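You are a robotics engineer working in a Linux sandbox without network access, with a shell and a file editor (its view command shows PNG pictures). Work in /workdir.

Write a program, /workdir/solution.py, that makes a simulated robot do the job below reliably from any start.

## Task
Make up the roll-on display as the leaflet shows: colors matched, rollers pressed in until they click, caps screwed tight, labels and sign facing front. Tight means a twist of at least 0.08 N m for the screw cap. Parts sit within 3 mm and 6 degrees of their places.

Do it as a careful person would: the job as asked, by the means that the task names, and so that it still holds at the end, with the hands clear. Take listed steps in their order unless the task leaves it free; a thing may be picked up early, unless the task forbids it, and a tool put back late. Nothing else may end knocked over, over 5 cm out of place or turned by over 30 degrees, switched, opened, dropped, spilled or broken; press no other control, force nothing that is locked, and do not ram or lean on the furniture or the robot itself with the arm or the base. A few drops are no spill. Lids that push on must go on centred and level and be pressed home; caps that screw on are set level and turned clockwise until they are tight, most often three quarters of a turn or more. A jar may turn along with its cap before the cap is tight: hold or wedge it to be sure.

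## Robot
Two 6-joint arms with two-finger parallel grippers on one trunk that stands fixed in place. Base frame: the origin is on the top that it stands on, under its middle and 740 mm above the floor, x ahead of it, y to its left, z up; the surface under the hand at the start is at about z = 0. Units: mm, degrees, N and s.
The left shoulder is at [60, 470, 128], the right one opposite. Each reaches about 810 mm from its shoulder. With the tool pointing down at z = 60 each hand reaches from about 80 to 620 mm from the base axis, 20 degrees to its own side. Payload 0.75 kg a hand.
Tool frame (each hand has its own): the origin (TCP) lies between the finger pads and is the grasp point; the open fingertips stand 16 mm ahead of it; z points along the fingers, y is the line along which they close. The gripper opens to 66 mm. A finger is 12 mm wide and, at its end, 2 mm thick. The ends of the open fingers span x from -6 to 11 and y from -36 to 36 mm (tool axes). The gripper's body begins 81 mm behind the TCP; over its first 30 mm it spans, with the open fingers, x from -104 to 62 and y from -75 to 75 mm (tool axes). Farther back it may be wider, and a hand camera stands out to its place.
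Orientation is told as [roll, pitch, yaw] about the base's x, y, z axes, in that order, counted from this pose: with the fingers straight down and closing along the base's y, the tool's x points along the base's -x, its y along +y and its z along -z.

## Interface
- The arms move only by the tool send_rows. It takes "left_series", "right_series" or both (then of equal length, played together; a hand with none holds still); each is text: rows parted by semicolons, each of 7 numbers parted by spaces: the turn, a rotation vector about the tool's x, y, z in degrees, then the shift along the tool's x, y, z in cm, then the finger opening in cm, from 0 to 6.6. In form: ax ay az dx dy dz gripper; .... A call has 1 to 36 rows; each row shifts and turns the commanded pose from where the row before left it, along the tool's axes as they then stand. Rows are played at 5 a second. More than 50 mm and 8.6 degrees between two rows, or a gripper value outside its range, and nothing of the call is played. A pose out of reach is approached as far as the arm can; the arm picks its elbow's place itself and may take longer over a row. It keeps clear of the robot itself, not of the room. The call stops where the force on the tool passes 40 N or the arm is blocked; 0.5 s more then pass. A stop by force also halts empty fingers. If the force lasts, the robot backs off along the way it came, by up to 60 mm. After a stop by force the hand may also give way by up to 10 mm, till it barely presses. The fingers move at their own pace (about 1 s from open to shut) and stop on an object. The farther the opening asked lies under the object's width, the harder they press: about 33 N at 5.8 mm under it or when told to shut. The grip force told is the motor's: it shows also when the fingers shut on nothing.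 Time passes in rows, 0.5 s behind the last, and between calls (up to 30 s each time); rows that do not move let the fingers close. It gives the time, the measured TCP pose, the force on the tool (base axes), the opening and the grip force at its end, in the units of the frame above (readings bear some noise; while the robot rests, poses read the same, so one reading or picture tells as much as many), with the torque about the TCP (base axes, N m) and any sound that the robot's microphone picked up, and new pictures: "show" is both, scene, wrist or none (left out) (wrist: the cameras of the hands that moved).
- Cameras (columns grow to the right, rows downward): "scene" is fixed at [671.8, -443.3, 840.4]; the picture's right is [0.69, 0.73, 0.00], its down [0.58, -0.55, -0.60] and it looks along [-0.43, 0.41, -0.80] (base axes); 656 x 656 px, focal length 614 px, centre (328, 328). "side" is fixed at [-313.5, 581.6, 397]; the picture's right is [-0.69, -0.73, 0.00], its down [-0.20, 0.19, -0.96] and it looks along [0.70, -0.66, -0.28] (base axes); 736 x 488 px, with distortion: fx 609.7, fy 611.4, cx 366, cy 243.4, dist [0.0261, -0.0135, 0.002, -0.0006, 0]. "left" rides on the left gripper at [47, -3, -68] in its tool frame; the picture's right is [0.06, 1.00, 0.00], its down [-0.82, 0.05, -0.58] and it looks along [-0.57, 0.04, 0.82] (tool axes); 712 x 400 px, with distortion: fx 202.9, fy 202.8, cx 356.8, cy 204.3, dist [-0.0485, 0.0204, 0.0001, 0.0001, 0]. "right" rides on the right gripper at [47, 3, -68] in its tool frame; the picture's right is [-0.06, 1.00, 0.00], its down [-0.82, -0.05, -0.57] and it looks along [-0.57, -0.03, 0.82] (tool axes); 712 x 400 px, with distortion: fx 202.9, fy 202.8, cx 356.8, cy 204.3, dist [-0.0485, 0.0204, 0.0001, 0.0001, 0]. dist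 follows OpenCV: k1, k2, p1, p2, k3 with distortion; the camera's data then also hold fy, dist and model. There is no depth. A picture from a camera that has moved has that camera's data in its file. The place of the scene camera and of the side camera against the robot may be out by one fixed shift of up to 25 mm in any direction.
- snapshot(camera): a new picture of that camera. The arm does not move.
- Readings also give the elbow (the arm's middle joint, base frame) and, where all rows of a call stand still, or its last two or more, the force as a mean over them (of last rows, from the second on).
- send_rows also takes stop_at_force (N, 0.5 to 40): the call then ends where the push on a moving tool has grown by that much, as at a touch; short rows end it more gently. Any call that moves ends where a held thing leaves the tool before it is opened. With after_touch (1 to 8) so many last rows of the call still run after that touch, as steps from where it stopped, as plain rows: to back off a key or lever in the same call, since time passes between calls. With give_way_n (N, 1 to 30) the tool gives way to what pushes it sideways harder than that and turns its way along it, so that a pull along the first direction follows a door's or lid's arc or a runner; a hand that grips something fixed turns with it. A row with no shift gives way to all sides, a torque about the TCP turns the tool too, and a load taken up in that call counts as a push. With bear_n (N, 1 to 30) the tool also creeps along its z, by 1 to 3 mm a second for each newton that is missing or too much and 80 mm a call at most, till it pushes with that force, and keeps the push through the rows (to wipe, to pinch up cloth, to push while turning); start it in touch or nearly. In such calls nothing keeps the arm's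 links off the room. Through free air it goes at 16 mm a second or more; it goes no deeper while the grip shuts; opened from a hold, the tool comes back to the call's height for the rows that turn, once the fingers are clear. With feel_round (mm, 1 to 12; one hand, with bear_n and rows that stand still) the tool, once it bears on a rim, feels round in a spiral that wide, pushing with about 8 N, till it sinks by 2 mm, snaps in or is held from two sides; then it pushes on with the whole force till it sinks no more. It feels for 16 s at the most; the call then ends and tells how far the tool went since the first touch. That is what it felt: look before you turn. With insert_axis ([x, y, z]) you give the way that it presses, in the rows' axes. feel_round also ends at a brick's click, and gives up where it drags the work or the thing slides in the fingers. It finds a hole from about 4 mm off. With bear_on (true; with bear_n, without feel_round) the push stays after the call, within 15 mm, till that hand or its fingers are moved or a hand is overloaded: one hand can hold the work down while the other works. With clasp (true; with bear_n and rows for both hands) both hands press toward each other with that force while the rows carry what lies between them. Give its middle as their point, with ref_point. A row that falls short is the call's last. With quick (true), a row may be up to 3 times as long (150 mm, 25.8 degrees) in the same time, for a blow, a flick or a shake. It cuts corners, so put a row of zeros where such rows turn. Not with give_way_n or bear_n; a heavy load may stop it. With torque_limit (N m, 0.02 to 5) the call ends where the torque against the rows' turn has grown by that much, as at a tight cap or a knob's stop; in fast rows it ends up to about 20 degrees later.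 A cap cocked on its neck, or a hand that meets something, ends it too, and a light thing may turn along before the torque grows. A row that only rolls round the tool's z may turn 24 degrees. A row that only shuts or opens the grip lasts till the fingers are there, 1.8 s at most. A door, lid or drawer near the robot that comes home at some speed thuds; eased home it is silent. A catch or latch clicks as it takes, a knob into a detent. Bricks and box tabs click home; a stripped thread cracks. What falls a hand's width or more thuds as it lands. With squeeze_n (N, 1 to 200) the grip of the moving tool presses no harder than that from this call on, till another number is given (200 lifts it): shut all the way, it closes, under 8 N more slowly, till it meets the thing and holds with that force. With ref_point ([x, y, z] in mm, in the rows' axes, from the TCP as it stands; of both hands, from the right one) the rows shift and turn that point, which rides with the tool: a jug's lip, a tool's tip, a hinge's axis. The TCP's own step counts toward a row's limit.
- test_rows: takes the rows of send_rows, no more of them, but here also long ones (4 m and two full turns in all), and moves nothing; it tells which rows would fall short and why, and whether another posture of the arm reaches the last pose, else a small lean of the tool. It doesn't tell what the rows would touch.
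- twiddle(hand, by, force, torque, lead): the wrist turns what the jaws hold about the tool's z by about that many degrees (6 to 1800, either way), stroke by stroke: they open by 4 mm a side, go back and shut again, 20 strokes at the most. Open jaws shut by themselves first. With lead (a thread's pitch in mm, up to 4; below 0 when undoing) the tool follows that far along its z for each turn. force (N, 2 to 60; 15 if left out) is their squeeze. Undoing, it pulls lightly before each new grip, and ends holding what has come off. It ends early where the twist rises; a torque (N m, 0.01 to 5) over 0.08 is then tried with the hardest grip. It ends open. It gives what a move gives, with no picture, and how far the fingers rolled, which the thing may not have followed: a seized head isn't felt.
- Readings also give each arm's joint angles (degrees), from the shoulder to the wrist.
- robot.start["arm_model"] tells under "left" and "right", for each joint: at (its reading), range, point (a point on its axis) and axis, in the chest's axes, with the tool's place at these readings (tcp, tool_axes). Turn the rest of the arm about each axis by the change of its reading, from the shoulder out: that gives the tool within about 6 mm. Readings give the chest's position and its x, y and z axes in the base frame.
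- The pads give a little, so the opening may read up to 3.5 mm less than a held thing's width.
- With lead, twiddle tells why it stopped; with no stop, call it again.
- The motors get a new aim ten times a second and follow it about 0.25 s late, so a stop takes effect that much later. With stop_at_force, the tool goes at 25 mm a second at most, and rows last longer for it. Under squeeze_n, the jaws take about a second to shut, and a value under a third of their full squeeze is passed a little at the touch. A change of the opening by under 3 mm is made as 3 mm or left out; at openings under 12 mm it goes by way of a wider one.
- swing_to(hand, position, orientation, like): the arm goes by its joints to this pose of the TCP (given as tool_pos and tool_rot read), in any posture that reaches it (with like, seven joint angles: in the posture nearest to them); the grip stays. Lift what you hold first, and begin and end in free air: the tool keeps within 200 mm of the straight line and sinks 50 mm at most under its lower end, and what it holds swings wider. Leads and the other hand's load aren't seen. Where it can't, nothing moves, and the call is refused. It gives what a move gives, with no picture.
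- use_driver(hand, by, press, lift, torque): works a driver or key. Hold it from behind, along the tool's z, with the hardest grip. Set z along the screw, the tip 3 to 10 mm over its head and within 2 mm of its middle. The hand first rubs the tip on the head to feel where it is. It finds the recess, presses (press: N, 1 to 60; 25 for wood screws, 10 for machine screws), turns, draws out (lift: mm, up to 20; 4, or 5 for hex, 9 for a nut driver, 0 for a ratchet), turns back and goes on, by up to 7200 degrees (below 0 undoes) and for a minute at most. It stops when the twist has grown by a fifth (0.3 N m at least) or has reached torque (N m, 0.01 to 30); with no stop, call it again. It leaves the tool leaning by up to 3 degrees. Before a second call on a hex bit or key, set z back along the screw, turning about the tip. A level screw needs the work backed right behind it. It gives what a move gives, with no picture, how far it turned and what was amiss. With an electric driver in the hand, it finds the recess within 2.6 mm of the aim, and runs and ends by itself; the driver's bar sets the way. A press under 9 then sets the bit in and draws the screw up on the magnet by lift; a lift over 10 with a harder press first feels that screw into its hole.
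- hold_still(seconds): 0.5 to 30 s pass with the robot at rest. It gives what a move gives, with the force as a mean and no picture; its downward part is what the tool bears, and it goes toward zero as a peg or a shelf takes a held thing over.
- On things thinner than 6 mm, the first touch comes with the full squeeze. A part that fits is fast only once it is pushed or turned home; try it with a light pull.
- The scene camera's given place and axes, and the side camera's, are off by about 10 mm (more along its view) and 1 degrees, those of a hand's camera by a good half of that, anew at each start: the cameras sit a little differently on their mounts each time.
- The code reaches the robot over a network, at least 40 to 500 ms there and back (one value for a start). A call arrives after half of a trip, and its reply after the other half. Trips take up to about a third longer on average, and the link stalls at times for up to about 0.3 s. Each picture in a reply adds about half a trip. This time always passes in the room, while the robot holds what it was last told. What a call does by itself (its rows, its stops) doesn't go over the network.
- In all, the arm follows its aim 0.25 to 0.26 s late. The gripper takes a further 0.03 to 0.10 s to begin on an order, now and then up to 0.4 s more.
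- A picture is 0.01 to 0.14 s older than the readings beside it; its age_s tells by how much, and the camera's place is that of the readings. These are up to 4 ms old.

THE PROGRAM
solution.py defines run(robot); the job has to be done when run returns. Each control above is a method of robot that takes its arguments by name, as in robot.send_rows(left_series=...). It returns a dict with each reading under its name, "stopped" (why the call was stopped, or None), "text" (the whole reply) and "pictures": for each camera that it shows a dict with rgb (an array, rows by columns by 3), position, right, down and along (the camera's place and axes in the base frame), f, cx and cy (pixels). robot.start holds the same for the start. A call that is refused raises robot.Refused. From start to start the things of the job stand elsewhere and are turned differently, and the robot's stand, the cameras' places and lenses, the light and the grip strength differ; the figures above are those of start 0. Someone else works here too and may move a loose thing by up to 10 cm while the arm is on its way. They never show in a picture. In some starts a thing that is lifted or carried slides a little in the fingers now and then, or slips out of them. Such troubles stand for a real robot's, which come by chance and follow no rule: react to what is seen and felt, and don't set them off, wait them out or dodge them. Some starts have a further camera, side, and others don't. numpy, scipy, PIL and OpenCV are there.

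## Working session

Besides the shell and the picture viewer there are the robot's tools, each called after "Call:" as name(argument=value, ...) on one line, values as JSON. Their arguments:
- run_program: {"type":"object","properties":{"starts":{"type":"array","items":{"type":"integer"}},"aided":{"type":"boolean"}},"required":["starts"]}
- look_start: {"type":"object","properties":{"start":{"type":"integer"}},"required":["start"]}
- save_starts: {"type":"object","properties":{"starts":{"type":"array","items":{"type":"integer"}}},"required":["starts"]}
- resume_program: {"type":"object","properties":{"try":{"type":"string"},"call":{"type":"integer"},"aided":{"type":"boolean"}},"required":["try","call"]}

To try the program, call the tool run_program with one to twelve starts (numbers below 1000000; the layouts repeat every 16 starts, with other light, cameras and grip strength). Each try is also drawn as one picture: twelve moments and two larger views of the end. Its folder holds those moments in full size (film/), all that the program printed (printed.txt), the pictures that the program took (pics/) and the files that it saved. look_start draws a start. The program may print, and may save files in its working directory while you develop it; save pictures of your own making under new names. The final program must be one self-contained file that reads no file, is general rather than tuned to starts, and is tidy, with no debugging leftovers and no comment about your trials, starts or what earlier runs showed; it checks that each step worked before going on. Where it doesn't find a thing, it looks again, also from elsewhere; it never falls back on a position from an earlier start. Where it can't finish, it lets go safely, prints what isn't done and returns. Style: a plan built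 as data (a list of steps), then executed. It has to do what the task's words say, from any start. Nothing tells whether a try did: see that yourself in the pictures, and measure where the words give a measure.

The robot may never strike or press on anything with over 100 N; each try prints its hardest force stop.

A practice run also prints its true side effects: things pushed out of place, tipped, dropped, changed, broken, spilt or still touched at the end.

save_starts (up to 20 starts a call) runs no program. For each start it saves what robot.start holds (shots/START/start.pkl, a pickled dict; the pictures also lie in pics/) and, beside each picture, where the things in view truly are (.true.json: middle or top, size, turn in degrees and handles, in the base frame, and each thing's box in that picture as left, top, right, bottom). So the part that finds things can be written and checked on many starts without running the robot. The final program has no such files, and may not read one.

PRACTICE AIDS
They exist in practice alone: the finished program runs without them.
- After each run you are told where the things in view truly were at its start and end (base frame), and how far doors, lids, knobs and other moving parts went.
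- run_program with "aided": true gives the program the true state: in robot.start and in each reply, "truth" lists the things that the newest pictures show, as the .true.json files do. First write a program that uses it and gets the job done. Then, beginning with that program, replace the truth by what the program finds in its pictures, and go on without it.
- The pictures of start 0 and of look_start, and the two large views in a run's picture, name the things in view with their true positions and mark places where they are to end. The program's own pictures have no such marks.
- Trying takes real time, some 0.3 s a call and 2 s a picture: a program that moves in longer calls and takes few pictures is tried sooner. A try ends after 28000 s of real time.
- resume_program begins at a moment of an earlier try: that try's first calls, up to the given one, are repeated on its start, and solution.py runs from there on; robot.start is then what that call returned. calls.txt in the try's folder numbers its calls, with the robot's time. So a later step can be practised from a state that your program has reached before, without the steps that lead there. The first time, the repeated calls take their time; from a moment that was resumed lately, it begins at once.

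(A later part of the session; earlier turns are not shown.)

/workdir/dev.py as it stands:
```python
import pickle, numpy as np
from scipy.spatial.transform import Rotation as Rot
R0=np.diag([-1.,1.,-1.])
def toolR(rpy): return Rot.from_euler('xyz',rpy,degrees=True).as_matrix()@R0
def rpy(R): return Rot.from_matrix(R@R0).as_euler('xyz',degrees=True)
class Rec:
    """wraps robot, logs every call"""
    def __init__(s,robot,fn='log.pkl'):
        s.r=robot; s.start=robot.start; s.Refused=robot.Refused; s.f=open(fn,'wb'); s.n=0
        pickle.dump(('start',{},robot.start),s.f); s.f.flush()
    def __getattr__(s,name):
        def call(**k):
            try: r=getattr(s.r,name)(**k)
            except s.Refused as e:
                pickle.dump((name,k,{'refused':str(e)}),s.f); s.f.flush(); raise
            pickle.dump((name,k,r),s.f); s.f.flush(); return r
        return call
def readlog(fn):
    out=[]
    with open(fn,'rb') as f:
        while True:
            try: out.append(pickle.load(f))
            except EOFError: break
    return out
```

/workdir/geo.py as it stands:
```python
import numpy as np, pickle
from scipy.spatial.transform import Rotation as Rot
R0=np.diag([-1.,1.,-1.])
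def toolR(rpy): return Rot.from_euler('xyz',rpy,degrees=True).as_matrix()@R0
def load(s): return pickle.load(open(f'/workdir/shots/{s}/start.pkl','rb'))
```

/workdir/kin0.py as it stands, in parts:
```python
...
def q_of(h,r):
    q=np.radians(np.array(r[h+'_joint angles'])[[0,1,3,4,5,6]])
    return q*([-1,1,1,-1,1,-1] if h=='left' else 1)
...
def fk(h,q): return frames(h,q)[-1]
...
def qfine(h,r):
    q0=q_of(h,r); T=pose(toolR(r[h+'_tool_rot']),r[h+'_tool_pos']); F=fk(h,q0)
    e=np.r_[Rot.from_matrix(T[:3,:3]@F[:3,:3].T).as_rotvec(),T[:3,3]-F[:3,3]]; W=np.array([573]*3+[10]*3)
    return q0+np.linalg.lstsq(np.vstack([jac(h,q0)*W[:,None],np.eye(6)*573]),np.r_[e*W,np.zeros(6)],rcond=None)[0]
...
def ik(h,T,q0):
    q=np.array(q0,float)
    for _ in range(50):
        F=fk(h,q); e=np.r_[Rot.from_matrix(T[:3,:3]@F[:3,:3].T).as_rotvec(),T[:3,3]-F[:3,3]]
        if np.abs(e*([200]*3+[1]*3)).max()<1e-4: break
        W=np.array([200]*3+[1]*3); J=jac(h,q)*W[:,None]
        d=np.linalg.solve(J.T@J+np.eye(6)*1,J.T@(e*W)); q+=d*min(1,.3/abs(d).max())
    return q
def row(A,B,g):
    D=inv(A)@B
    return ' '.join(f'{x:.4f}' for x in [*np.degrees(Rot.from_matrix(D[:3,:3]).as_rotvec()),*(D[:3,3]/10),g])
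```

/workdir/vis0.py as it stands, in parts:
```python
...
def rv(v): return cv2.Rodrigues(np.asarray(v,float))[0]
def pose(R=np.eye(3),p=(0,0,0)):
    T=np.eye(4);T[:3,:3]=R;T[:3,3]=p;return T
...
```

```bash
cd /workdir; cat > solution.py <<'E'
import sys; sys.path.insert(0,'/workdir')
from dev import *
from kin0 import *
np.set_printoptions(precision=2,suppress=True,linewidth=200)
def run(robot):
    robot=Rec(robot); out=open('out.txt','w')
    h='right'; p=[300,-150,150]; o=[0,0,0]
    r=robot.swing_to(hand=h,position=p,orientation=o); T=pose(toolR(o),p); qc=ik(h,T,q_of(h,r))
    def sw(q,tag=''):
        T=fk(h,q); t0=r['time']
        like=np.degrees(np.r_[q[:2],0,q[2:]])
        try: x=robot.swing_to(hand=h,position=list(T[:3,3]),orientation=list(rpy(T[:3,:3])),like=list(like))
        except robot.Refused as e: print('refused',e,file=out); return r
        print(tag,round(x['time']-t0,1),np.degrees(q-qfine(h,x)),x['stopped'],file=out); return x
    a=np.radians(np.ones(6))
    for k in range(8): qc=qc+a*.6; r=sw(qc,'up')
    for k in range(8): qc=qc-a*.6; r=sw(qc,'dn')
    for k in range(4): r=sw(qc,'same')
    for k in range(4): qc=qc+a*3*(-1)**k; r=sw(qc,'alt')
    # horizontal tool by swing, then back by rows through the wrist's straight pose
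    q0=qc.copy(); az=np.radians(45)
    Th=pose(rv([0,0,az])@rv([0,-np.pi/2,0])@R0,[300,-200,170]); q1=ik(h,Th,np.radians([45,-20,150,0,-40,0])); print(np.degrees(q1),file=out)
    r=sw(q1,'horiz'); print(r['text'],file=out)
    robot.snapshot(camera='right'); robot.snapshot(camera='scene')
    for qa,qb in ((q1,q0),(q0,q1+np.radians([0,0,0,30,0,-20])),(q1+np.radians([0,0,0,30,0,-20]),q0)):
        n=22; rows=[row(fk(h,qa+(qb-qa)*k/n),fk(h,qa+(qb-qa)*(k+1)/n),6.6) for k in range(n)]
        t0=r['time']; r=robot.send_rows(right_series=';'.join(rows)); print('rows',r['time']-t0,np.degrees(qb-qfine(h,r)),r['stopped'],file=out)
E
```

```text
(no output)
```

Call:
run_program(starts=[0])

```text
start 0: the program ran to its end; ended at 44 s after 31 calls; force stops 0; side effects: none; picture: runs/009_start0/film.png
truly, at the start (base frame, mm): lavender oil bottle middle [389.0, 362.0, 38.0], turned -126.0 degrees; rose oil bottle middle [455.0, 13.0, 38.0], turned -28.0 degrees; orange oil bottle middle [214.0, 190.0, 38.0], turned 60.0 degrees; lemon oil bottle middle [252.0, 262.0, 38.0], turned 94.0 degrees; mint oil bottle middle [318.0, 281.0, 38.0], turned -136.0 degrees; juniper oil bottle middle [498.0, 329.0, 38.0], turned 65.0 degrees; wooden sign middle [431.0, -367.0, 76.0], turned -83.0 degrees; roller plug middle [92.0, -247.0, 9.0], turned 52.0 degrees; screw cap middle [344.0, -364.0, 17.0], turned -128.0 degrees; roller plug middle [279.0, -177.0, 9.0], turned -29.0 degrees; screw cap middle [142.0, -363.0, 17.0], turned -100.0 degrees; roller plug middle [388.0, 196.0, 9.0], turned -7.0 degrees; screw cap middle [249.0, -263.0, 17.0], turned -86.0 degrees; roller plug middle [463.0, 144.0, 9.0], turned -138.0 degrees; screw cap middle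 [307.0, -447.0, 17.0], turned -125.0 degrees; roller plug middle [457.0, -81.0, 9.0], turned 33.0 degrees
truly, at the end (base frame, mm): lavender oil bottle middle [389.0, 362.0, 38.0], turned -126.0 degrees; rose oil bottle middle [455.0, 13.0, 38.0], turned -28.0 degrees; orange oil bottle middle [214.0, 190.0, 38.0], turned 60.0 degrees; lemon oil bottle middle [252.0, 262.0, 38.0], turned 94.0 degrees; mint oil bottle middle [318.0, 281.0, 38.0], turned -136.0 degrees; juniper oil bottle middle [498.0, 329.0, 38.0], turned 65.0 degrees; wooden sign middle [431.0, -367.0, 76.0], turned -83.0 degrees; roller plug middle [92.0, -247.0, 9.0], turned 52.0 degrees; screw cap middle [344.0, -364.0, 17.0], turned -128.0 degrees; roller plug middle [279.0, -177.0, 9.0], turned -29.0 degrees; screw cap middle [142.0, -363.0, 17.0], turned -100.0 degrees; roller plug middle [388.0, 196.0, 9.0], turned -7.0 degrees; screw cap middle [249.0, -263.0, 17.0], turned -86.0 degrees; roller plug middle [463.0, 144.0, 9.0], turned -138.0 degrees; screw cap middle [307.0, -447.0, 17.0], turned -125.0 degrees; roller plug middle [457.0, -81.0, 9.0], turned 33.0 degrees
solution.py:23: UserWarning: Gimbal lock detected. Setting third angle to zero since it is not possible to uniquely determine all angles.
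  r=sw(q1,'horiz'); print(r['text'],file=out)
```

```bash
cd /workdir; cat runs/009*/out.txt; ls runs/009*/pics
```

```text
up 1.0 [ 0.34 -0.12  0.06 -0.05  0.28  0.61] None
up 0.9 [ 0.1  -0.16  0.15  0.31  0.14 -0.11] None
up 1.0 [ 0.17 -0.24  0.23  0.13 -0.01  0.21] None
up 1.0 [ 0.27 -0.06  0.02  0.04  0.29  0.54] None
up 0.9 [ 0.06 -0.12  0.    0.35  0.37 -0.  ] None
up 1.0 [ 0.24 -0.2   0.07  0.08  0.22  0.5 ] None
up 0.9 [ 0.22 -0.22  0.2   0.19  0.12  0.01] None
up 1.0 [ 0.37 -0.18  0.19  0.    0.14  0.31] None
dn 1.0 [-0.15 -0.85 -0.54 -0.2  -0.13 -0.3 ] None
dn 1.0 [-0.15 -1.46 -0.57 -0.11 -0.32 -0.07] None
dn 0.9 [-0.22 -2.03 -0.72  0.02 -0.24 -0.37] None
dn 0.9 [-0.17 -2.12 -0.67 -0.22 -0.33 -0.39] None
dn 1.0 [-0.25 -2.11 -0.76 -0.08 -0.19 -0.11] None
dn 0.9 [-0.25 -2.12 -0.66 -0.07 -0.23 -0.26] None
dn 1.0 [-0.21 -2.19 -0.6   0.   -0.37 -0.42] None
dn 0.9 [-0.17 -2.13 -0.68 -0.1  -0.25 -0.09] None
same 1.0 [-0.14 -2.04 -0.64 -0.04 -0.18 -0.08] None
same 0.9 [-0.11 -2.01 -0.61 -0.08 -0.17 -0.11] None
same 0.9 [-0.1  -2.05 -0.54 -0.07 -0.14 -0.11] None
same 1.0 [-0.09 -2.04 -0.5  -0.06 -0.14 -0.11] None
alt 1.0 [ 0.32 -0.22  0.28  0.09  0.21  0.41] None
alt 0.9 [-0.12 -2.16 -0.75 -0.31 -0.39 -0.19] None
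alt 1.0 [ 0.18 -0.07  0.11  0.3   0.38  0.31] None
alt 1.1 [-0.22 -2.14 -0.8  -0.18 -0.26 -0.2 ] None
[ 52.51  -7.76 159.12   8.54 -61.63  -4.08]
horiz 3.6 [ 0.08 -1.22  0.16  0.22 -0.73 -0.33] None
time: 27.8
left_tool_pos: [336.7, 110.6, 218.4]
left_tool_rot: [0.7, 0.2, -0.2]
left_force: [-0.6, 0.2, 0.4]
left_ft_torque: [0.02, 0.03, 0.0]
left_opening: 66.0
left_finger_force: 0.1
left_joint angles: [52.5, 19.7, 0.0, 65.0, -0.2, 96.0, 52.3]
left_elbow: [155.9, 344.9, 389.9]
right_tool_pos: [300.7, -198.5, 160.8]
right_tool_rot: [4.6, -88.3, 40.5]
right_force: [1.0, 1.9, -0.5]
right_ft_torque: [-0.07, 0.03, 0.01]
right_opening: 66.0
right_finger_force: 0.0
right_joint angles: [52.4, -6.6, 0.0, 159.0, 8.3, -60.9, -3.8]
right_elbow: [74.9, -450.1, 433.0]
chest position: [0.0, 0.0, 128.1]
chest axes: [[1.0, 0.0, 0.0], [0.0, 1.0, 0.0], [0.0, 0.0, 1.0]]
rows 5.800000000000001 [ 0.17 -0.04 -0.89 -0.04  0.55  0.3 ] None
rows 5.199999999999996 [-0.07 -1.13  0.27 -0.03 -0.71 -0.11] None
rows 5.200000000000003 [ 0.02 -0.18 -0.99 -0.24  0.48  0.2 ] None
000_left.json
000_left.png
000_right.json
000_right.png
000_scene.json
000_scene.png
000_side.json
000_side.png
031_right.json
031_right.png
032_scene.json
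032_scene.png
```

```bash
cd /workdir; python3 - <<'E'
import pickle,numpy as np
np.set_printoptions(precision=2,suppress=True,linewidth=200)
d=pickle.load(open('/workdir/runs/008_start0/fr.pkl','rb'))
for a,x in zip(d[:25],d[1:25]): print(np.degrees(x[2])[0].round(2),'moved',np.degrees(x[4]-a[4]),'u',np.degrees(x[3]-x[4]))
E
```

```text
3.0 moved [2.59 0.88 1.82 2.94 2.7  2.41] u [ 0.14 -0.08  0.28  0.1  -0.1   0.27]
0.15 moved [ 0.27  0.17  0.58  0.03 -0.09  0.23] u [ 0.02 -0.1  -0.15  0.22  0.14  0.19]
0.15 moved [-0.02  0.08  0.09  0.35 -0.01 -0.03] u [ 0.2  -0.03 -0.09  0.01  0.3   0.37]
0.15 moved [ 0.31  0.25  0.09 -0.04  0.17  0.3 ] u [ 0.04 -0.13 -0.04  0.21  0.28  0.22]
0.15 moved [0.07 0.26 0.11 0.19 0.33 0.47] u [ 0.12 -0.23  0.01  0.17  0.1  -0.11]
0.15 moved [0.24 0.04 0.38 0.27 0.   0.25] u [ 0.03 -0.12 -0.23  0.05  0.25 -0.21]
0.15 moved [ 0.05 -0.01  0.29  0.13 -0.02  0.02] u [ 0.14  0.04 -0.37  0.07  0.41 -0.07]
0.15 moved [0.02 0.3  0.04 0.28 0.49 0.04] u [ 0.27 -0.11 -0.26 -0.06  0.08  0.03]
0.15 moved [0.2  0.07 0.08 0.02 0.   0.1 ] u [ 0.22 -0.03 -0.19  0.07  0.22  0.09]
0.15 moved [0.11 0.44 0.1  0.24 0.43 0.09] u [ 0.26 -0.32 -0.14 -0.02 -0.06  0.14]
0.15 moved [0.24 0.01 0.15 0.06 0.02 0.16] u [ 0.17 -0.17 -0.14  0.06  0.07  0.13]
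0.15 moved [ 0.23  0.01  0.38 -0.03 -0.12  0.17] u [ 0.1  -0.03 -0.37  0.24  0.33  0.11]
0.15 moved [ 0.03  0.17 -0.03  0.42  0.08  0.03] u [ 0.22 -0.05 -0.19 -0.03  0.4   0.23]
0.15 moved [ 0.37  0.24  0.03 -0.02  0.33  0.3 ] u [-0.   -0.15 -0.07  0.14  0.22  0.08]
0.15 moved [0.07 0.33 0.02 0.23 0.4  0.08] u [ 0.07 -0.32  0.05  0.06 -0.03  0.16]
0.15 moved [ 0.13  0.03  0.42  0.04 -0.14  0.01] u [ 0.1  -0.2  -0.22  0.17  0.26  0.29]
0.15 moved [0.08 0.09 0.04 0.25 0.04 0.52] u [ 0.17 -0.14 -0.11  0.07  0.36 -0.08]
0.0 moved [ 0.01  0.05 -0.01  0.08  0.06 -0.  ] u [ 0.16 -0.18 -0.1  -0.02  0.31 -0.08]
0.0 moved [-0.01  0.02  0.02  0.02  0.02 -0.01] u [ 0.17 -0.2  -0.12 -0.04  0.29 -0.07]
0.0 moved [ 0.03  0.01  0.06 -0.03 -0.03  0.02] u [ 0.14 -0.21 -0.18 -0.01  0.31 -0.09]
0.0 moved [-0.    0.02  0.02 -0.    0.02 -0.  ] u [ 0.15 -0.23 -0.2  -0.01  0.3  -0.08]
0.0 moved [-0.01  0.02 -0.01  0.02  0.02 -0.01] u [ 0.16 -0.26 -0.18 -0.04  0.28 -0.08]
0.0 moved [ 0.01  0.01  0.02  0.   -0.01  0.  ] u [ 0.15 -0.27 -0.21 -0.04  0.29 -0.08]
-1.4 moved [-1.12 -0.01 -0.8  -1.22 -0.76 -1.44] u [-0.13 -1.65 -0.81 -0.22 -0.35 -0.04]
```

View /workdir/runs/009_start0/pics/032_scene.png

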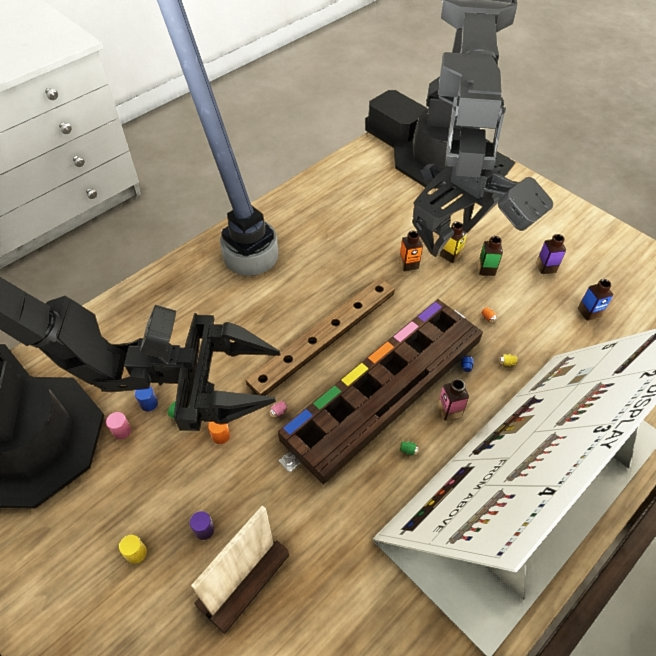

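View /workdir/runs/009_start0/pics/031_right.png

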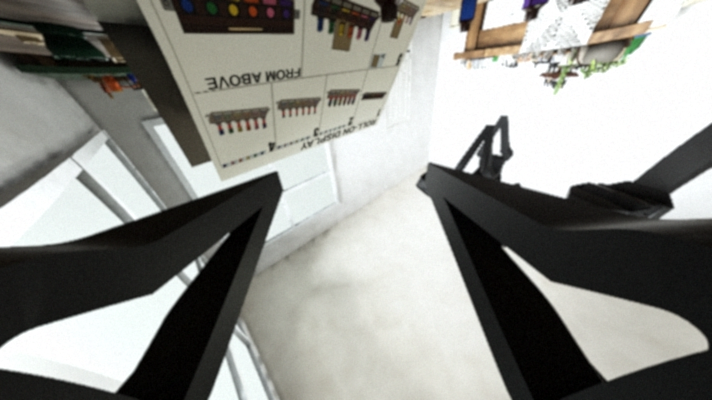

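```bash
mkdir -p /workdir/src /workdir/exp; cd /workdir; df -h . | tail -1; cat > src/10_base.py <<'E'
"""Make up the roll-on display: bottles, roller plugs, caps and sign, in the leaflet's order.

Everything is found with the two hand cameras. The rack and the robot's own fingers serve to
calibrate cameras and joints. The job is a list of steps (PLAN), each with its own check.
Lengths are in mm, angles in radians unless a name or comment says degrees.
"""
import itertools

import cv2
import numpy as np
from scipy.optimize import least_squares
from scipy.spatial.transform import Rotation

DEG = np.pi / 180
X, Y, Z = np.eye(3)


class Trouble(Exception):
    """A step did not go as planned."""


# ---------------------------------------------------------------------------- geometry

def rot(vector):
    return Rotation.from_rotvec(np.array(vector, float)).as_matrix()


def pose(turn=np.eye(3), place=(0, 0, 0)):
    turn, place = np.asarray(turn, float), np.asarray(place, float)
    T = np.zeros(np.broadcast_shapes(turn.shape[:-2], place.shape[:-1]) + (4, 4))
    T[..., :3, :3], T[..., :3, 3], T[..., 3, 3] = turn, place, 1
    return T


def shift(x=0.0, y=0.0, z=0.0):
    return pose(place=(x, y, z))


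def spin(axis, angle):
    return pose(rot(np.multiply.outer(angle, axis)))


def standing(x, y, yaw=0.0, z=0.0):
    return pose(rot(Z * yaw), (x, y, z))


def inv(T):
    return np.linalg.inv(T)


def exp6(v):
    return pose(rot(v[..., :3]), v[..., 3:6])


def log6(T):
    return np.concatenate([Rotation.from_matrix(T[..., :3, :3]).as_rotvec(), T[..., :3, 3]], -1)


def apply(T, points):
    return np.asarray(points, float) @ np.swapaxes(T[..., :3, :3], -1, -2) + (
        T[:3, 3] if T.ndim == 2 else T[..., None, :3, 3])


def norm(v):
    return np.linalg.norm(v, axis=-1)


def unit(v):
    return v / (norm(v)[..., None] + 1e-12)


def dot(a, b):
    return (a * b).sum(-1)


def angle_between(a, b):
    return np.arccos(np.clip(dot(unit(a), unit(b)), -1, 1))


def yaw_of(T):
    return np.arctan2(T[1, 0], T[0, 0])


def wrap(angle):
    return (angle + np.pi) % (2 * np.pi) - np.pi


# ---------------------------------------------------------------------------- kinematics

AXES = np.array([Z, Y, Y, Z, Y, Z])
LINKS = np.array([[0, 0, 0], [0, 0, 0], [59.55, 0, 300], [0, 0, 200], [0, 0, 100], [0, 0, 104.75]])
FLANGE, WRIST, FOREARM = 95.0, 199.75, 300.0
UPPER_ARM, CRANK = np.hypot(59.55, 300), np.arctan2(59.55, 300)
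JOINT_LOW = np.array([-150, -90, 21, -165, -92, -171]) * DEG
JOINT_HIGH = np.array([150, 66, 168, 165, 120, 171]) * DEG
FINGERS_DOWN = np.diag([-1.0, 1.0, -1.0])


def link_frames(shoulder, q):
    """Frames of the six links and of the tool, for one set of joint angles or many."""
    T, frames = pose(place=shoulder), []
    for j in range(6):
        T = T @ pose(rot(q[..., j, None] * AXES[j]), LINKS[j])
        frames.append(T)
    return np.stack(frames + [T @ shift(z=FLANGE)], -3)


def jacobian(frames):
    axes = np.einsum('jab,jb->ja', frames[:6, :3, :3], AXES)
    return np.vstack([axes.T, np.cross(axes, frames[6, :3, 3] - frames[:6, :3, 3]).T])


def joint_angles(shoulder, T, near=None):
    """Elbow-up joint angles for tool poses; NaN where the wrist is out of reach."""
    wrist = T[..., :3, 3] - WRIST * T[..., :3, 2] - shoulder
    waist, out = np.arctan2(wrist[..., 1], wrist[..., 0]), norm(wrist[..., :2])
    cosine = (dot(wrist, wrist) - UPPER_ARM ** 2 - FOREARM ** 2) / (2 * UPPER_ARM * FOREARM)
    bend = np.arccos(np.clip(cosine, -1, 1))
    lean = np.arctan2(out, wrist[..., 2]) - np.arctan2(
        FOREARM * np.sin(bend), UPPER_ARM + FOREARM * np.cos(bend))
    M = (spin(Y, -lean - bend) @ spin(Z, -waist) @ T)[..., :3, :3]
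    roll = np.arctan2(M[..., 1, 2], M[..., 0, 2])
    side = np.where(np.cos(roll - (0 if near is None else near[..., 3])) < 0, -1, 1)
    q = np.stack([waist, lean - CRANK, bend + CRANK,
                  np.arctan2(side * M[..., 1, 2], side * M[..., 0, 2]),
                  side * np.arccos(np.clip(M[..., 2, 2], -1, 1)),
                  np.arctan2(side * M[..., 2, 1], -side * M[..., 2, 0])], -1)
    if near is not None:
        q = near + wrap(q - near)
    return np.where((np.abs(cosine) <= 1)[..., None], q, np.nan)


def tool_pose(place, yaw=0.0, tilt=0.0, roll=0.0):
    """Fingers down, turned by yaw; tilt swings the fingertips away from the camera's side."""
    return pose(rot(Z * yaw) @ rot(-Y * tilt) @ rot(X * roll) @ FINGERS_DOWN, place)

E
cat > src/20_view.py <<'E'

# ---------------------------------------------------------------------------- pictures

COLORS = ('lavender', 'rose', 'orange', 'lemon', 'mint', 'juniper')
HUES = ((245, 295, .3), (305, 352, .15), (12, 34, .6), (44, 65, .5), (105, 165, .35), (205, 240, .45))
LINEAR = (255 * (np.arange(256) / 255) ** 2.2).astype(np.float32)


def color_classes(rgb):
    """Index into COLORS for each pixel, -1 for none of them."""
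    hsv = cv2.cvtColor(np.float32(rgb / 255).reshape(-1, 1, 3), cv2.COLOR_RGB2HSV).reshape(rgb.shape)
    classes = np.full(rgb.shape[:-1], -1, np.int8)
    for i, (low, high, saturation) in enumerate(HUES):
        classes[(hsv[..., 0] > low) & (hsv[..., 0] < high) & (hsv[..., 1] > saturation)
                & (hsv[..., 2] > (.45 if i in (1, 2, 3) else .25))] = i
    return classes


class View:
    """A hand camera's picture, with the joint readings and the finger opening at its time."""

    def __init__(self, arm, picture):
        self.arm, self.q, self.opening = arm, arm.q.copy(), arm.opening
        self.rgb = np.ascontiguousarray(picture['rgb'], np.uint8)
        self.size = np.array(self.rgb.shape[1::-1])
        self.focal = np.array([picture['f'], picture.get('fy', picture['f'])])
        self.centre = np.array([picture['cx'], picture['cy']]) - .5
        self.distortion = np.array(picture.get('dist', np.zeros(5)), float)
        self.update()

    def update(self):
        self.tool = self.arm.fk(self.q)
        self.camera = self.tool @ self.arm.mount

    def distort(self, m):
        k1, k2, p1, p2, k3 = self.distortion
        x, y = m[..., 0], m[..., 1]
        r2 = np.minimum(x * x + y * y, 9)
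        gain = 1 + r2 * (k1 + r2 * (k2 + r2 * k3))
        return np.stack([x * gain + 2 * p1 * x * y + p2 * (r2 + 2 * x * x),
                         y * gain + p1 * (r2 + 2 * y * y) + 2 * p2 * x * y], -1)

    def project(self, points, camera=None):
        camera = self.camera if camera is None else camera
        local = (points - camera[:3, 3]) @ camera[:3, :3]
        slope = np.clip(local[..., :2] / np.maximum(local[..., 2:], 1e-3), -20, 20)
        return self.distort(slope) * self.focal + self.centre

    def rays(self, pixels):
        seen = (np.asarray(pixels, float) - self.centre) / self.focal
        m = seen.copy()
        for _ in range(15):
            m += .6 * (seen - self.distort(m))
        return np.concatenate([m, np.ones_like(m[..., :1])], -1) @ self.camera[:3, :3].T

    def on_plane(self, pixels, height):
        rays, eye = self.rays(pixels), self.camera[:3, 3]
        return eye + rays * ((height - eye[2]) / np.minimum(rays[..., 2:], -1e-3))

    def inside(self, pixels, margin=4):
        return ((pixels > margin) & (pixels < self.size - 1 - margin)).all(-1)

    def sample(self, image, pixels, method=cv2.INTER_LINEAR):
        grid = np.float32(pixels).reshape(len(pixels), -1, 2)
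        values = cv2.remap(image, grid, None, method, borderMode=cv2.BORDER_REPLICATE)
        return values.reshape(pixels.shape[:-1] + image.shape[2:])

    def colors_at(self, pixels):
        return self.sample(self.rgb, pixels).astype(float)

    def normals(self, points, along, outward, camera=None):
        """Pixels of edge points, their outward normals, and how wide a mm outward shows."""
        pixels = self.project(points, camera)
        normals = unit(self.project(points + along, camera) - pixels)[:, ::-1] * [-1, 1]
        width = dot(self.project(points + outward, camera) - pixels, normals)
        return pixels, normals * np.where(width < 0, -1, 1)[:, None], np.abs(width)

    def find_edges(self, pixels, normals, reach, sign):
        """Strongest step along each normal, in linear light; sign +1 asks for brighter outside."""
        steps = np.arange(-reach - 1, reach + 1.01, .5)
        profile = self.sample(LINEAR[self.rgb], pixels[:, None] + normals[:, None] * steps[:, None],
                              cv2.INTER_CUBIC)
        change, steps = profile[:, 4:] - profile[:, :-4], steps[2:-2]
        strength = norm(change) * (change.sum(-1) * np.reshape(sign, (-1, 1)) > 0)
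        best = np.clip((strength * (1 - .3 * (steps / reach) ** 2)).argmax(1), 1, len(steps) - 2)
        a, b, c = (strength[np.arange(len(pixels)), best + k] for k in (-1, 0, 1))
        offset = steps[best] + .5 * np.clip(.5 * (a - c) / np.minimum(a - 2 * b + c, -1e-6), -1, 1)
        return pixels + normals * offset[:, None], b * ((b >= a) & (b >= c))


def edge_points(edges):
    """Points along straight edges (start, end, count, more fields): places, directions, fields."""
    rows = [(np.add(a, np.subtract(b, a) * (.1 + .8 * (k + .5) / n)), unit(np.subtract(b, a)), *rest)
            for a, b, n, *rest in edges for k in range(n)]
    return [np.array(column) for column in zip(*rows)]


# ---------------------------------------------------------------------------- calibration

# The rack's frame: on the table under the middle of the row of pockets, x to the rear.
RACK_TOP, RACK_FRONT, RACK_BACK, RACK_HALF = 30.0, -36.3, 58.0, 176.0
POCKET_Y = (2.5 - np.arange(6)) * 58.0
PATCH_X, SLOT_X = -27.0, 44.3
HOLE, NAME, BODY = 6, 7, 8


def rack_edges():
    """Color patches, pockets, slot, name labels and body: edge, outward, kind, side it faces."""
    edges = []

    def rectangle(middle, a, b, counts, kind, facing=None):
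        for (u, v), n in zip(((a, b), (b, a)), counts):
            for s in (1, -1):
                edges.append((middle + s * u - v, middle + s * u + v, n, s * unit(u), kind,
                              -s * unit(u) if facing is None else facing))

    for i, y in enumerate(POCKET_Y):
        rectangle(np.array([PATCH_X, y, RACK_TOP]), 7 * X, 22 * Y, (8, 4), i, Z)
        rectangle(np.array([0, y, RACK_TOP]), 17.1 * X, 17.1 * Y, (4, 4), HOLE)
        rectangle(np.array([RACK_FRONT, y, 15.75]), 7.95 * Z, 24 * Y, (4, 2), NAME, -X)
    rectangle(np.array([SLOT_X, 0, RACK_TOP]), 4.4 * X, 57.1 * Y, (10, 2), HOLE)
    for z, side in ((RACK_TOP, -1), (0, 1)):
        for x, out in ((RACK_BACK, X), (RACK_FRONT, -X)):
            edges.append(((x, -RACK_HALF, z), (x, RACK_HALF, z), 30, out, BODY, side * out))
        for s, (a, b, n) in itertools.product((1, -1), ((RACK_FRONT, -20, 3), (20, RACK_BACK, 6))):
            edges.append(((a, s * RACK_HALF, z), (b, s * RACK_HALF, z), n, s * Y, BODY, side * s * Y))
    return edge_points(edges)


RACK_EDGES = rack_edges()


def finger_edges(opening):
    """The straight outline edges of both fingers, in the tool's frame."""
    lines = (((8.42, 2.28, 16), (15.58, 17.40, -19), 14, (1, .3, 1)),
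             ((-2.2, 0.02, 15), (-24.8, 6.41, -48), 14, (0, -1, 0)),
             ((8, -.1, 16.64), (-1.3, -.1, 16.64), 5, (0, -1, 1)))
    return edge_points([(np.add(a, Y * opening / 2) * m, np.add(b, Y * opening / 2) * m, n, out * m)
                        for m in np.array([[1, 1, 1], [1, -1, 1]]) for a, b, n, out in lines])


def measure_fingers(view, reach):
    points, along, outward = finger_edges(view.opening)
    pixels, normals, _ = view.normals(points, along, outward, view.arm.mount)
    found, strength = view.find_edges(pixels, normals, reach, 1)
    inner, outer = view.colors_at(found - 2.5 * normals), view.colors_at(found + 2.5 * normals)
    good = (inner.max(1) < 85) & (np.ptp(inner, axis=1) < 25) & (outer.max(1) > 115) & (strength > 12)
    return points[good], found[good], normals[good]


def measure_rack(view, camera, reach):
    points, along, outward, kind, facing = RACK_EDGES
    pixels, normals, width = view.normals(points, along, outward, camera)
    to_eye = camera[:3, 3] - points
    found, strength = view.find_edges(pixels, normals, reach, np.where((kind < 6) | (kind == NAME), -1, 1))
    inner, outer = view.colors_at(found - 2.5 * normals), view.colors_at(found + 2.5 * normals)

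    def brown(c):
        return (c[:, 0] > c[:, 2] * 1.15 + 3) & (c[:, 0] > c[:, 1] * 1.12) & (c[:, 0] < 170)

    good = np.select(
        [kind == HOLE, kind == NAME, kind == BODY],
        [brown(outer) & (outer[:, 0] > 45) & (inner[:, 0] < .7 * outer[:, 0]),
         brown(outer) & (inner[:, 2] > np.maximum(60, .6 * inner[:, 0])) & (width > .5),
         brown(inner) & (outer[:, 0] > 1.3 * inner[:, 0]) & (outer[:, 0] > 1.2 * outer[:, 2])
         & (outer[:, 0] < 1.4 * outer[:, 1])],
        brown(outer) & (color_classes(inner) == kind))
    good &= (view.inside(pixels, 6) & (dot(to_eye, facing) > 0) & (-to_eye @ camera[:3, 2] > 30)
             & (width > .35) & (strength > 3))
    return points[good], found[good], normals[good]


def spot_rack(view):
    """Rough rack pose and camera pose in the rack's frame, from the row of color patches."""
    classes, patches = color_classes(view.rgb), []
    for i in range(6):
        count, labels, stats, _ = cv2.connectedComponentsWithStats(np.uint8(classes == i))
        for k in np.flatnonzero(stats[1:, 4] >= 25) + 1:
            points = view.on_plane(np.argwhere(labels == k)[:, ::-1], RACK_TOP)
            middle, sides, _ = cv2.minAreaRect(np.float32(points[:, :2]))
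            if 34 < max(sides) < 56 and 8 < min(sides) < 22:
                patches.append((i, np.array(middle)))
    row = []
    for (i, a), (j, b) in itertools.combinations(patches, 2):
        step = (a - b) / max(j - i, 1)
        if j > i and abs(norm(step) / 58 - 1) < .2:
            row = max(row, [(k, c) for k, c in patches if norm(c - a + (k - i) * step) < 9], key=len)
    if len(row) < 3:
        return None
    model = np.array([[PATCH_X, POCKET_Y[k], RACK_TOP] for k, _ in row])
    seen = np.array([[*c, RACK_TOP] for _, c in row])
    rack = spin(Z, np.arctan2(seen[-1, 0] - seen[0, 0], seen[0, 1] - seen[-1, 1]))
    rack[:3, 3] = seen.mean(0) - apply(rack, model.mean(0))
    camera, pixels = inv(rack) @ view.camera, view.project(seen)
    fit = least_squares(lambda v: np.r_[(view.project(model, camera @ exp6(v)) - pixels).ravel(),
                                        v[:3] / .04, v[3:] / 10], np.zeros(6))
    return rack, camera @ exp6(fit.x)


def camera_from_rack(view, camera, reaches):
    """Camera pose in the rack's frame from the rack's edges, with the root of its weight."""
    for reach in reaches:
        points, found, normals = measure_rack(view, camera, reach)
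        if len(points) < 40:
            return None
        fit = least_squares(
            lambda v: np.r_[dot(view.project(points, camera @ exp6(v)) - found, normals),
                            v[:3] / .05, v[3:] / 10],
            np.zeros(6), loss='soft_l1', f_scale=.3, x_scale=[.01] * 3 + [2] * 3, xtol=1e-3, ftol=1e-3)
        camera = camera @ exp6(fit.x)
    if len(points) < 100 or np.median(np.abs(fit.fun)) > .35:
        return None
    spread = np.linalg.inv(fit.jac.T @ fit.jac) * .3 ** 2 + np.diag([.05 * DEG] * 3 + [.15] * 3) ** 2
    return camera, np.linalg.cholesky(np.linalg.inv(spread)).T


def fit_mount(arm, views):
    """First guess of the camera's place on the hand, from the fingers alone."""
    for reach in (24, 14, 8, 4):
        seen = [(view, *measure_fingers(view, reach)) for view in views]
        fit = least_squares(
            lambda v: np.concatenate([dot(view.project(p, arm.nominal_mount @ exp6(v)) - found, n)
                                      for view, p, found, n in seen] + [v[:3] / .01, v[3:] / 6]),
            log6(inv(arm.nominal_mount) @ arm.mount), loss='soft_l1', x_scale=[.01] * 3 + [2] * 3)
        arm.mount = arm.nominal_mount @ exp6(fit.x)


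def calibrate(arms, rack, sightings, finger_views):
    """Fit the rack's pose, and each arm's camera mount and joint offsets, to what was seen."""
    fingers = [(view, *measure_fingers(view, 3)) for view in finger_views]
    spread = np.array([.02] * 3 + [6] * 3 + [.03] * 6)

    def misfit(v):
        rack, out = standing(*v[:3]), []
        for arm, p in zip(arms, v[3:].reshape(-1, 12)):
            mount = arm.nominal_mount @ exp6(p[:6])
            own = [s for s in sightings if s[0].arm is arm]
            if own:
                q, cameras, weights = map(np.array, zip(*[(s[0].q, *s[1:]) for s in own]))
                errors = log6(inv(rack @ cameras) @ link_frames(arm.shoulder, q + p[6:])[:, 6] @ mount)
                out.append((weights @ errors[..., None]).ravel())
            out += [dot(view.project(points, mount) - found, normals) / .4
                    for view, points, found, normals in fingers if view.arm is arm]
            out.append(p / spread)
        return np.concatenate(out)

    start = np.concatenate([[*rack[:2, 3], yaw_of(rack)]]
                           + [np.r_[log6(inv(a.nominal_mount) @ a.mount), a.offsets] for a in arms])
    fit = least_squares(misfit, start, loss='soft_l1', x_scale='jac', ftol=1e-5, max_nfev=40)
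    for arm, p in zip(arms, fit.x[3:].reshape(-1, 12)):
        arm.mount, arm.offsets = arm.nominal_mount @ exp6(p[:6]), p[6:]
    return standing(*fit.x[:3])

E
cat > src/40_arm.py <<'E'

# ---------------------------------------------------------------------------- arms

OPEN = 66.0
SAG = np.array([0, 1.1, .62, 2, 2.7, 0]) * DEG
FRICTION = np.array([.2, .52, .46, .16, .27, .22]) * DEG
LOAD_FRICTION = np.array([0, .48, 0, 0, 0, 0]) * DEG
STILL = np.array([.05, .07, .07, .15, .12, .2]) * DEG


class Arm:
    """One arm: its readings, its calibration, and moves that allow for sag and friction."""

    def __init__(self, robot, name):
        self.robot, self.name = robot, name
        self.side = 1 if name == 'left' else -1
        self.signs = np.array([-self.side, 1, 1, -self.side, 1, -self.side])
        self.shoulder = np.array([60, 470 * self.side, 128.0])
        self.offsets, self.trim = np.zeros(6), np.zeros(6)
        self.read(robot.start)
        along = unit(np.array([-.5736, .0344 * self.side, .8184]))
        down = unit(np.cross(along, [.06 * self.side, .998, 0]))
        self.nominal_mount = pose(np.stack([np.cross(down, along), down, along], 1),
                                  (47, -2.85 * self.side, -68.5))
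        self.mount = self.nominal_mount
        self.aim, self.grip = None, OPEN
        self.held, self.grasp = None, None

    def read(self, reply):
        """Take the readings over; the told tool pose refines the rounded joint angles."""
        self.reply, self.opening = reply, reply[self.name + '_opening']
        q = np.array(reply[self.name + '_joint angles'])[[0, 1, 3, 4, 5, 6]] * DEG * self.signs
        frames = link_frames(self.shoulder, q)
        told = Rotation.from_euler('xyz', reply[self.name + '_tool_rot'], degrees=True).as_matrix()
        error = np.r_[Rotation.from_matrix(told @ FINGERS_DOWN @ frames[6, :3, :3].T).as_rotvec(),
                      reply[self.name + '_tool_pos'] - frames[6, :3, 3]]
        weight = np.array([573] * 3 + [10] * 3)
        self.q = q + np.linalg.lstsq(np.vstack([jacobian(frames) * weight[:, None], 573 * np.eye(6)]),
                                     np.r_[error * weight, np.zeros(6)], rcond=None)[0]

    def frames(self, q):
        return link_frames(self.shoulder, q + self.offsets)

    def fk(self, q):
        return self.frames(q)[..., 6, :, :]

    def ik(self, T, near=None):
        q = joint_angles(self.shoulder, T, None if near is None else near + self.offsets) - self.offsets
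        return np.where(((q > JOINT_LOW) & (q < JOINT_HIGH)).all(-1, keepdims=True), q, np.nan)

    @property
    def tool(self):
        return self.fk(self.q)

    def look(self):
        self.read(self.robot.send_rows(**{self.name + '_series': f'0 0 0 0 0 0 {self.grip / 10:.3f}'},
                                       show='wrist'))
        return View(self, self.reply['pictures'][self.name])

    def lead(self, q, heading):
        """How far each joint's aim must lie beyond q for the joint to come to rest there."""
        frames = self.frames(q)
        joints = frames[:6, :3, 3]
        axes = jacobian(frames)[:3].T
        load = sum(share * dot(np.cross(frames[k, :3, 3] - joints, -Z), axes) * (np.arange(6) < k)
                   for k, share in ((2, .3), (4, .25), (5, .45))) / 300
        return -SAG * load + self.trim + heading * (FRICTION + LOAD_FRICTION * np.abs(load))

    def swing(self, aim):
        """Go to a joint aim by an absolute command, which makes the commanded pose known."""
        T = link_frames(self.shoulder, aim)[6]
        R = T[:3, :3] @ FINGERS_DOWN
        yaw = np.arctan2(R[1, 0], R[0, 0])
        rest = rot(-Z * yaw) @ R
        angles = [np.arctan2(-rest[1, 2], rest[1, 1]), np.arctan2(-rest[2, 0], rest[0, 0]), yaw]
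        self.read(self.robot.swing_to(hand=self.name, position=T[:3, 3].tolist(),
                                      orientation=np.degrees(angles).tolist(),
                                      like=np.insert(aim * self.signs / DEG, 2, 0).tolist()))
        self.aim = None if self.reply['stopped'] else aim

    def play(self, aims, pace=30.0, **options):
        """Send the commanded pose through joint aims, at most pace mm a row."""
        if self.aim is None:
            self.swing(self.q + self.lead(self.q, 0))
            if self.aim is None:
                raise Trouble(f'the {self.name} arm is blocked')
        path = [self.aim]
        for aim in aims:
            ends = link_frames(self.shoulder, np.linspace(path[-1], aim, 9))[:, 6]
            steps = log6(inv(ends[:-1]) @ ends[1:])
            count = 8 * max(norm(steps[:, 3:]).max() / pace, norm(steps[:, :3]).max() / (7.5 * DEG),
                            np.abs(aim - path[-1]).max() / (8 * 9 * DEG))
            path += list(np.linspace(path[-1], aim, int(count) + 2)[1:])
        poses = link_frames(self.shoulder, np.array(path))[:, 6]
        rows = [' '.join(f'{v:.5f}' for v in (*step[:3] / DEG, *step[3:] / 10, self.grip / 10))
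                for step in log6(inv(poses[:-1]) @ poses[1:])]
        self.aim = None
        for first in range(0, len(rows), 36):
            self.read(self.robot.send_rows(**{self.name + '_series': ';'.join(rows[first:first + 36])},
                                           **options))
            if self.reply['stopped']:
                raise Trouble(f'the {self.name} arm was stopped: {self.reply["stopped"]}')
        self.aim = path[-1]

    def follow(self, path, pace=30.0):
        """Move the joints through a path in free air."""
        aims, last = [], self.q
        for q in path:
            heading = np.sign(q - last) * (np.abs(q - last) > STILL)
            if np.abs(q - last).max() > 1.5 * DEG:
                aims.append(last + self.lead(last, .7 * heading))
            aims.append(q + self.lead(q, heading))
            last = q
        self.play(aims, pace)
        self.trim += .12 * np.clip(last - self.q, -.4 * DEG, .4 * DEG)

    def line(self, goal, spacing=25.0):
        """Joint path of a straight tool move from here to a pose."""
        step, path = log6(inv(self.tool) @ goal), [self.q]
        count = int(max(norm(step[3:]) / spacing, norm(step[:3]) / (10 * DEG))) + 1
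        for k in range(count):
            path.append(self.ik(self.tool @ exp6(step * (k + 1) / count), path[-1]))
            if np.isnan(path[-1]).any():
                raise Trouble(f'the {self.name} arm cannot reach along its line')
        return path[1:]

    def move(self, goal, pace=20.0):
        self.follow(self.line(goal), pace)

    def settle(self, goal, across=.8, along=2.0, point=(0, 0, 0), tries=8):
        """Correct the tool's pose until a point on it is right, level and in height."""
        for _ in range(tries):
            error = apply(goal, point) - apply(self.tool, point)
            turn = norm(log6(inv(self.tool) @ goal)[:3])
            if norm(error[:2]) < across and abs(error[2]) < along and turn < .8 * DEG:
                return
            self.move(goal)

    def fingers(self, opening, squeeze=200):
        self.grip = opening
        self.read(self.robot.send_rows(**{self.name + '_series': f'0 0 0 0 0 0 {opening / 10:.3f}'},
                                       squeeze_n=squeeze))

E
cat > build.py <<'E'
import sys,glob
src=''.join(open(f).read() for f in sorted(glob.glob('/workdir/src/*.py')))
open('/workdir/lib.py','w').write(src)
for f in sys.argv[1:]: src+='\n\n'+open(f).read()
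open('/workdir/solution.py','w').write(src.rstrip()+'\n')
E
cat > exp/head.py <<'E'
import sys, pickle, time; sys.path.insert(0,'/workdir')
from dev import Rec
np.set_printoptions(precision=2,suppress=True,linewidth=200)
OUT=open('out.txt','w')
def P(*a): print(*a,file=OUT,flush=True)
E
cat > exp/e1.py <<'E'
def park(a): a.follow([a.ik(tool_pose((270,440*a.side,290)))])
def setup(robot):
    arms=[Arm(robot,n) for n in('left','right')]; views=[]; fv=[]; sight=[]; rack=None
    for a in arms: park(a)
    for a in arms:
        s=a.side; own=[]
        for x,y,t,g in ((150,230,0,66),(290,330,0,45),(400,330,12,25),(400,120,12,66),(290,80,0,66),(150,60,0,66)):
            a.grip=g; a.follow([a.ik(tool_pose((x,y*s,230),0,t*DEG))]); own.append(a.look())
        fit_mount(a,own); fv+=own; views+=own
        for v in own:
            v.update(); f=spot_rack(v)
            c=f and camera_from_rack(v,f[1],(8,4,2.5,2))
            if c: sight.append((v,*c)); rack=f[0]
        P(a.name,log6(inv(a.nominal_mount)@a.mount),len(sight),rack[:2,3])
        for (x,y,z,yaw,t,r) in ((0,90,130,0,0,0),(-10,80,140,-70,0,0),(0,110,140,70,0,0),(-70,40,150,0,30,0),(-40,90,150,-60,30,0),(-30,130,150,170,-15,0),(-20,150,150,-20,0,-25),(-20,100,150,0,0,20)):
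            T=tool_pose((rack[0,3]+x,y*s+max(0,rack[1,3]*s)*s,z+20),yaw*s*DEG,t*DEG,r*s*DEG); q=a.ik(T)
            for k in range(10):
                if np.isnan(q).any(): T[:3,3]+=15*unit((a.shoulder-T[:3,3])*[1,1,0]); q=a.ik(T)
            if np.isnan(q).any(): P('no',x,y); continue
            a.follow([q]); v=a.look(); views.append(v); f=spot_rack(v)
            c=f and camera_from_rack(v,f[1],(8,4,2.5,2)); P(a.name,np.degrees(q),np.degrees(q-a.q),bool(f),bool(c))
            if c: sight.append((v,*c))
        park(a)
    t=time.time(); rack=calibrate(arms,rack,sight,fv); P('cal',time.time()-t,rack[:3,3],yaw_of(rack)/DEG)
    for a in arms: p=log6(inv(a.nominal_mount)@a.mount); P(p[:3]/DEG,p[3:],a.offsets/DEG,a.trim/DEG)
    for v in views: v.update()
    return arms,rack,views
def dump(fn,arms,rack,views,extra=None):
    pickle.dump(dict(rack=rack,arms={a.name:(a.mount,a.offsets) for a in arms},extra=extra,views=[dict(arm=v.arm.name,q=v.q,opening=v.opening,rgb=v.rgb,f=v.focal[0],fy=v.focal[1],cx=v.centre[0]+.5,cy=v.centre[1]+.5,dist=v.distortion,tag=getattr(v,'tag',None)) for v in views]),open(fn,'wb'))
def run(robot):
    arms,rack,views=setup(robot); L,R=arms
    def shot(a,T,tag):
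        q=a.ik(T)
        if np.isnan(q).any(): P('no',tag); return
        up=a.ik(shift(z=max(0,130-T[2,3]))@T); cur=a.ik(shift(z=max(0,130-a.tool[2,3]))@a.tool)
        a.follow([cur,up,q]); a.settle(T); v=a.look(); v.tag=tag; views.append(v); P(tag,a.tool[:3,3]-T[:3,3])
    for yaw in (-29,61,-120): shot(R,tool_pose((279,-177,52),yaw*DEG),'plug')
    for yaw in (-7,83): shot(L,tool_pose((388,196,45),yaw*DEG),'plug')
    for yaw in (-126,-36,10): shot(L,tool_pose((389,362,100),yaw*DEG),'bottle')
    shot(L,tool_pose((389-60*np.cos(-36*DEG),362-60*np.sin(-36*DEG),110),-36*DEG,35*DEG),'bottle')
    shot(L,tool_pose((389-30*np.cos(-36*DEG),362-30*np.sin(-36*DEG),110),-36*DEG,10*DEG),'bottle')
    for yaw in (0,): shot(L,tool_pose((230,80,60),yaw*DEG),'strip')
    park(L)
    for yaw in (0,90,-90): shot(R,tool_pose((249,-263,65),yaw*DEG),'cap')
    for yaw in (0,90,170,-90): shot(R,tool_pose((205,-300,65),yaw*DEG),'lcap')
    shot(R,tool_pose((230,-100,60),0),'strip'); shot(R,tool_pose((349,-121,65),0),'pocket'); shot(R,tool_pose((349,-121,65),1.57),'pocket'); shot(R,tool_pose((385,-50,65),0),'slot')
    R.follow([R.ik(tool_pose((300,-200,220)))])
    shot(R,tool_pose((330,-367,150),0,40*DEG),'sign'); R.follow([R.ik(tool_pose((330,-367,220),0,20*DEG))]); shot(R,tool_pose((431,-367,190),0),'sign'); shot(R,tool_pose((431,-367,190),-90*DEG),'sign'); shot(R,tool_pose((431,-367,190),90*DEG),'sign')
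    dump('data.pkl',arms,rack,views)
E
python3 build.py exp/head.py exp/e1.py && python3 - <<'E'
import sys; sys.path.insert(0,'/workdir')
from lib import *
from geo import load
class R: start=load(0)
a=Arm(R,'left'); print(a.tool.round(2),R.start['left_tool_pos'])
q=np.random.uniform(-1,1,(5,6))+[0,0,1.5,0,0,0]; print(abs(a.ik(a.fk(q))-q).max(1))
print(a.ik(tool_pose((300,200,100),.3,.2))/DEG, tool_pose((0,0,0),0,.5)[:3,2], a.lead(a.q,0)/DEG)
E
```

```text
/dev/vda        252G  2.0G   80G   3% /
[[-1.0000e+00  0.0000e+00 -1.0000e-02  3.3622e+02]
 [ 0.0000e+00  1.0000e+00  1.0000e-02  1.1097e+02]
 [ 1.0000e-02  1.0000e-02 -1.0000e+00  2.1931e+02]
 [ 0.0000e+00  0.0000e+00  0.0000e+00  1.0000e+00]] [336.2, 111.0, 219.3]
[4.44089210e-16 9.32587341e-15            nan 1.77635684e-15
 6.66133815e-16]
[-54.34743924   3.09564129 112.28269524  12.37991918  61.51699648
 -77.16264459] [ 0.47942554  0.         -0.87758256] [ 0.00000000e+00 -1.34078222e+00 -4.30556278e-01 -1.07348410e-04
  6.29650872e-03  0.00000000e+00]
```

Call:
run_program(starts=[0])

```text
start 0: the program crashed; ended at 304 s after 138 calls; force stops 0; side effects: none; picture: runs/010_start0/film.png
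truly, at the start (base frame, mm): lavender oil bottle middle [389.0, 362.0, 38.0], turned -126.0 degrees; rose oil bottle middle [455.0, 13.0, 38.0], turned -28.0 degrees; orange oil bottle middle [214.0, 190.0, 38.0], turned 60.0 degrees; lemon oil bottle middle [252.0, 262.0, 38.0], turned 94.0 degrees; mint oil bottle middle [318.0, 281.0, 38.0], turned -136.0 degrees; juniper oil bottle middle [498.0, 329.0, 38.0], turned 65.0 degrees; wooden sign middle [431.0, -367.0, 76.0], turned -83.0 degrees; roller plug middle [92.0, -247.0, 9.0], turned 52.0 degrees; screw cap middle [344.0, -364.0, 17.0], turned -128.0 degrees; roller plug middle [279.0, -177.0, 9.0], turned -29.0 degrees; screw cap middle [142.0, -363.0, 17.0], turned -100.0 degrees; roller plug middle [388.0, 196.0, 9.0], turned -7.0 degrees; screw cap middle [249.0, -263.0, 17.0], turned -86.0 degrees; roller plug middle [463.0, 144.0, 9.0], turned -138.0 degrees; screw cap middle [307.0, -447.0, 17.0], turned -125.0 degrees; roller plug middle [457.0, -81.0, 9.0], turned 33.0 degrees
truly, at the end (base frame, mm): lavender oil bottle middle [389.0, 362.0, 38.0], turned -126.0 degrees; rose oil bottle middle [455.0, 13.0, 38.0], turned -28.0 degrees; orange oil bottle middle [214.0, 190.0, 38.0], turned 60.0 degrees; lemon oil bottle middle [252.0, 262.0, 38.0], turned 94.0 degrees; mint oil bottle middle [318.0, 281.0, 38.0], turned -136.0 degrees; juniper oil bottle middle [498.0, 329.0, 38.0], turned 65.0 degrees; wooden sign middle [431.0, -367.0, 76.0], turned -83.0 degrees; roller plug middle [92.0, -247.0, 9.0], turned 52.0 degrees; screw cap middle [344.0, -364.0, 17.0], turned -128.0 degrees; roller plug middle [279.0, -177.0, 9.0], turned -29.0 degrees; screw cap middle [142.0, -363.0,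 17.0], turned -100.0 degrees; roller plug middle [388.0, 196.0, 9.0], turned -7.0 degrees; screw cap middle [249.0, -263.0, 17.0], turned -86.0 degrees; roller plug middle [463.0, 144.0, 9.0], turned -138.0 degrees; screw cap middle [307.0, -447.0, 17.0], turned -125.0 degrees; roller plug middle [457.0, -81.0, 9.0], turned 33.0 degrees
Traceback (most recent call last):
  File "solution.py", line 589, in run
    shot(R,tool_pose((330,-367,150),0,40*DEG),'sign'); R.follow([R.ik(tool_pose((330,-367,220),0,20*DEG))]); shot(R,tool_pose((431,-367,190),0),'sign'); shot(R,tool_pose((431,-367,190),-90*DEG),'sign'); shot(R,tool_pose((431,-367,190),90*DEG),'sign')
    ~~~~^^^^^^^^^^^^^^^^^^^^^^^^^^^^^^^^^^^^^^^^^^^^^
  File "solution.py", line 577, in shot
    a.follow([cur,up,q]); a.settle(T); v=a.look(); v.tag=tag; views.append(v); P(tag,a.tool[:3,3]-T[:3,3])
                          ~~~~~~~~^^^
  File "solution.py", line 526, in settle
    self.move(goal)
    ~~~~~~~~~^^^^^^
  File "solution.py", line 517, in move
    self.follow(self.line(goal), pace)
    ~~~~~~~~~~~^^^^^^^^^^^^^^^^^^^^^^^
  File "solution.py", line 503, in follow
    self.play(aims, pace)
    ~~~~~~~~~^^^^^^^^^^^^
  File "solution.py", line 491, in play
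    raise Trouble(f'the {self.name} arm was stopped: {self.reply["stopped"]}')
<run_path>.Trouble: the right arm was stopped: stopped in row 2 (right hand): the arm was blocked (upper arm on something outside); the commanded pose is now the measured one
```

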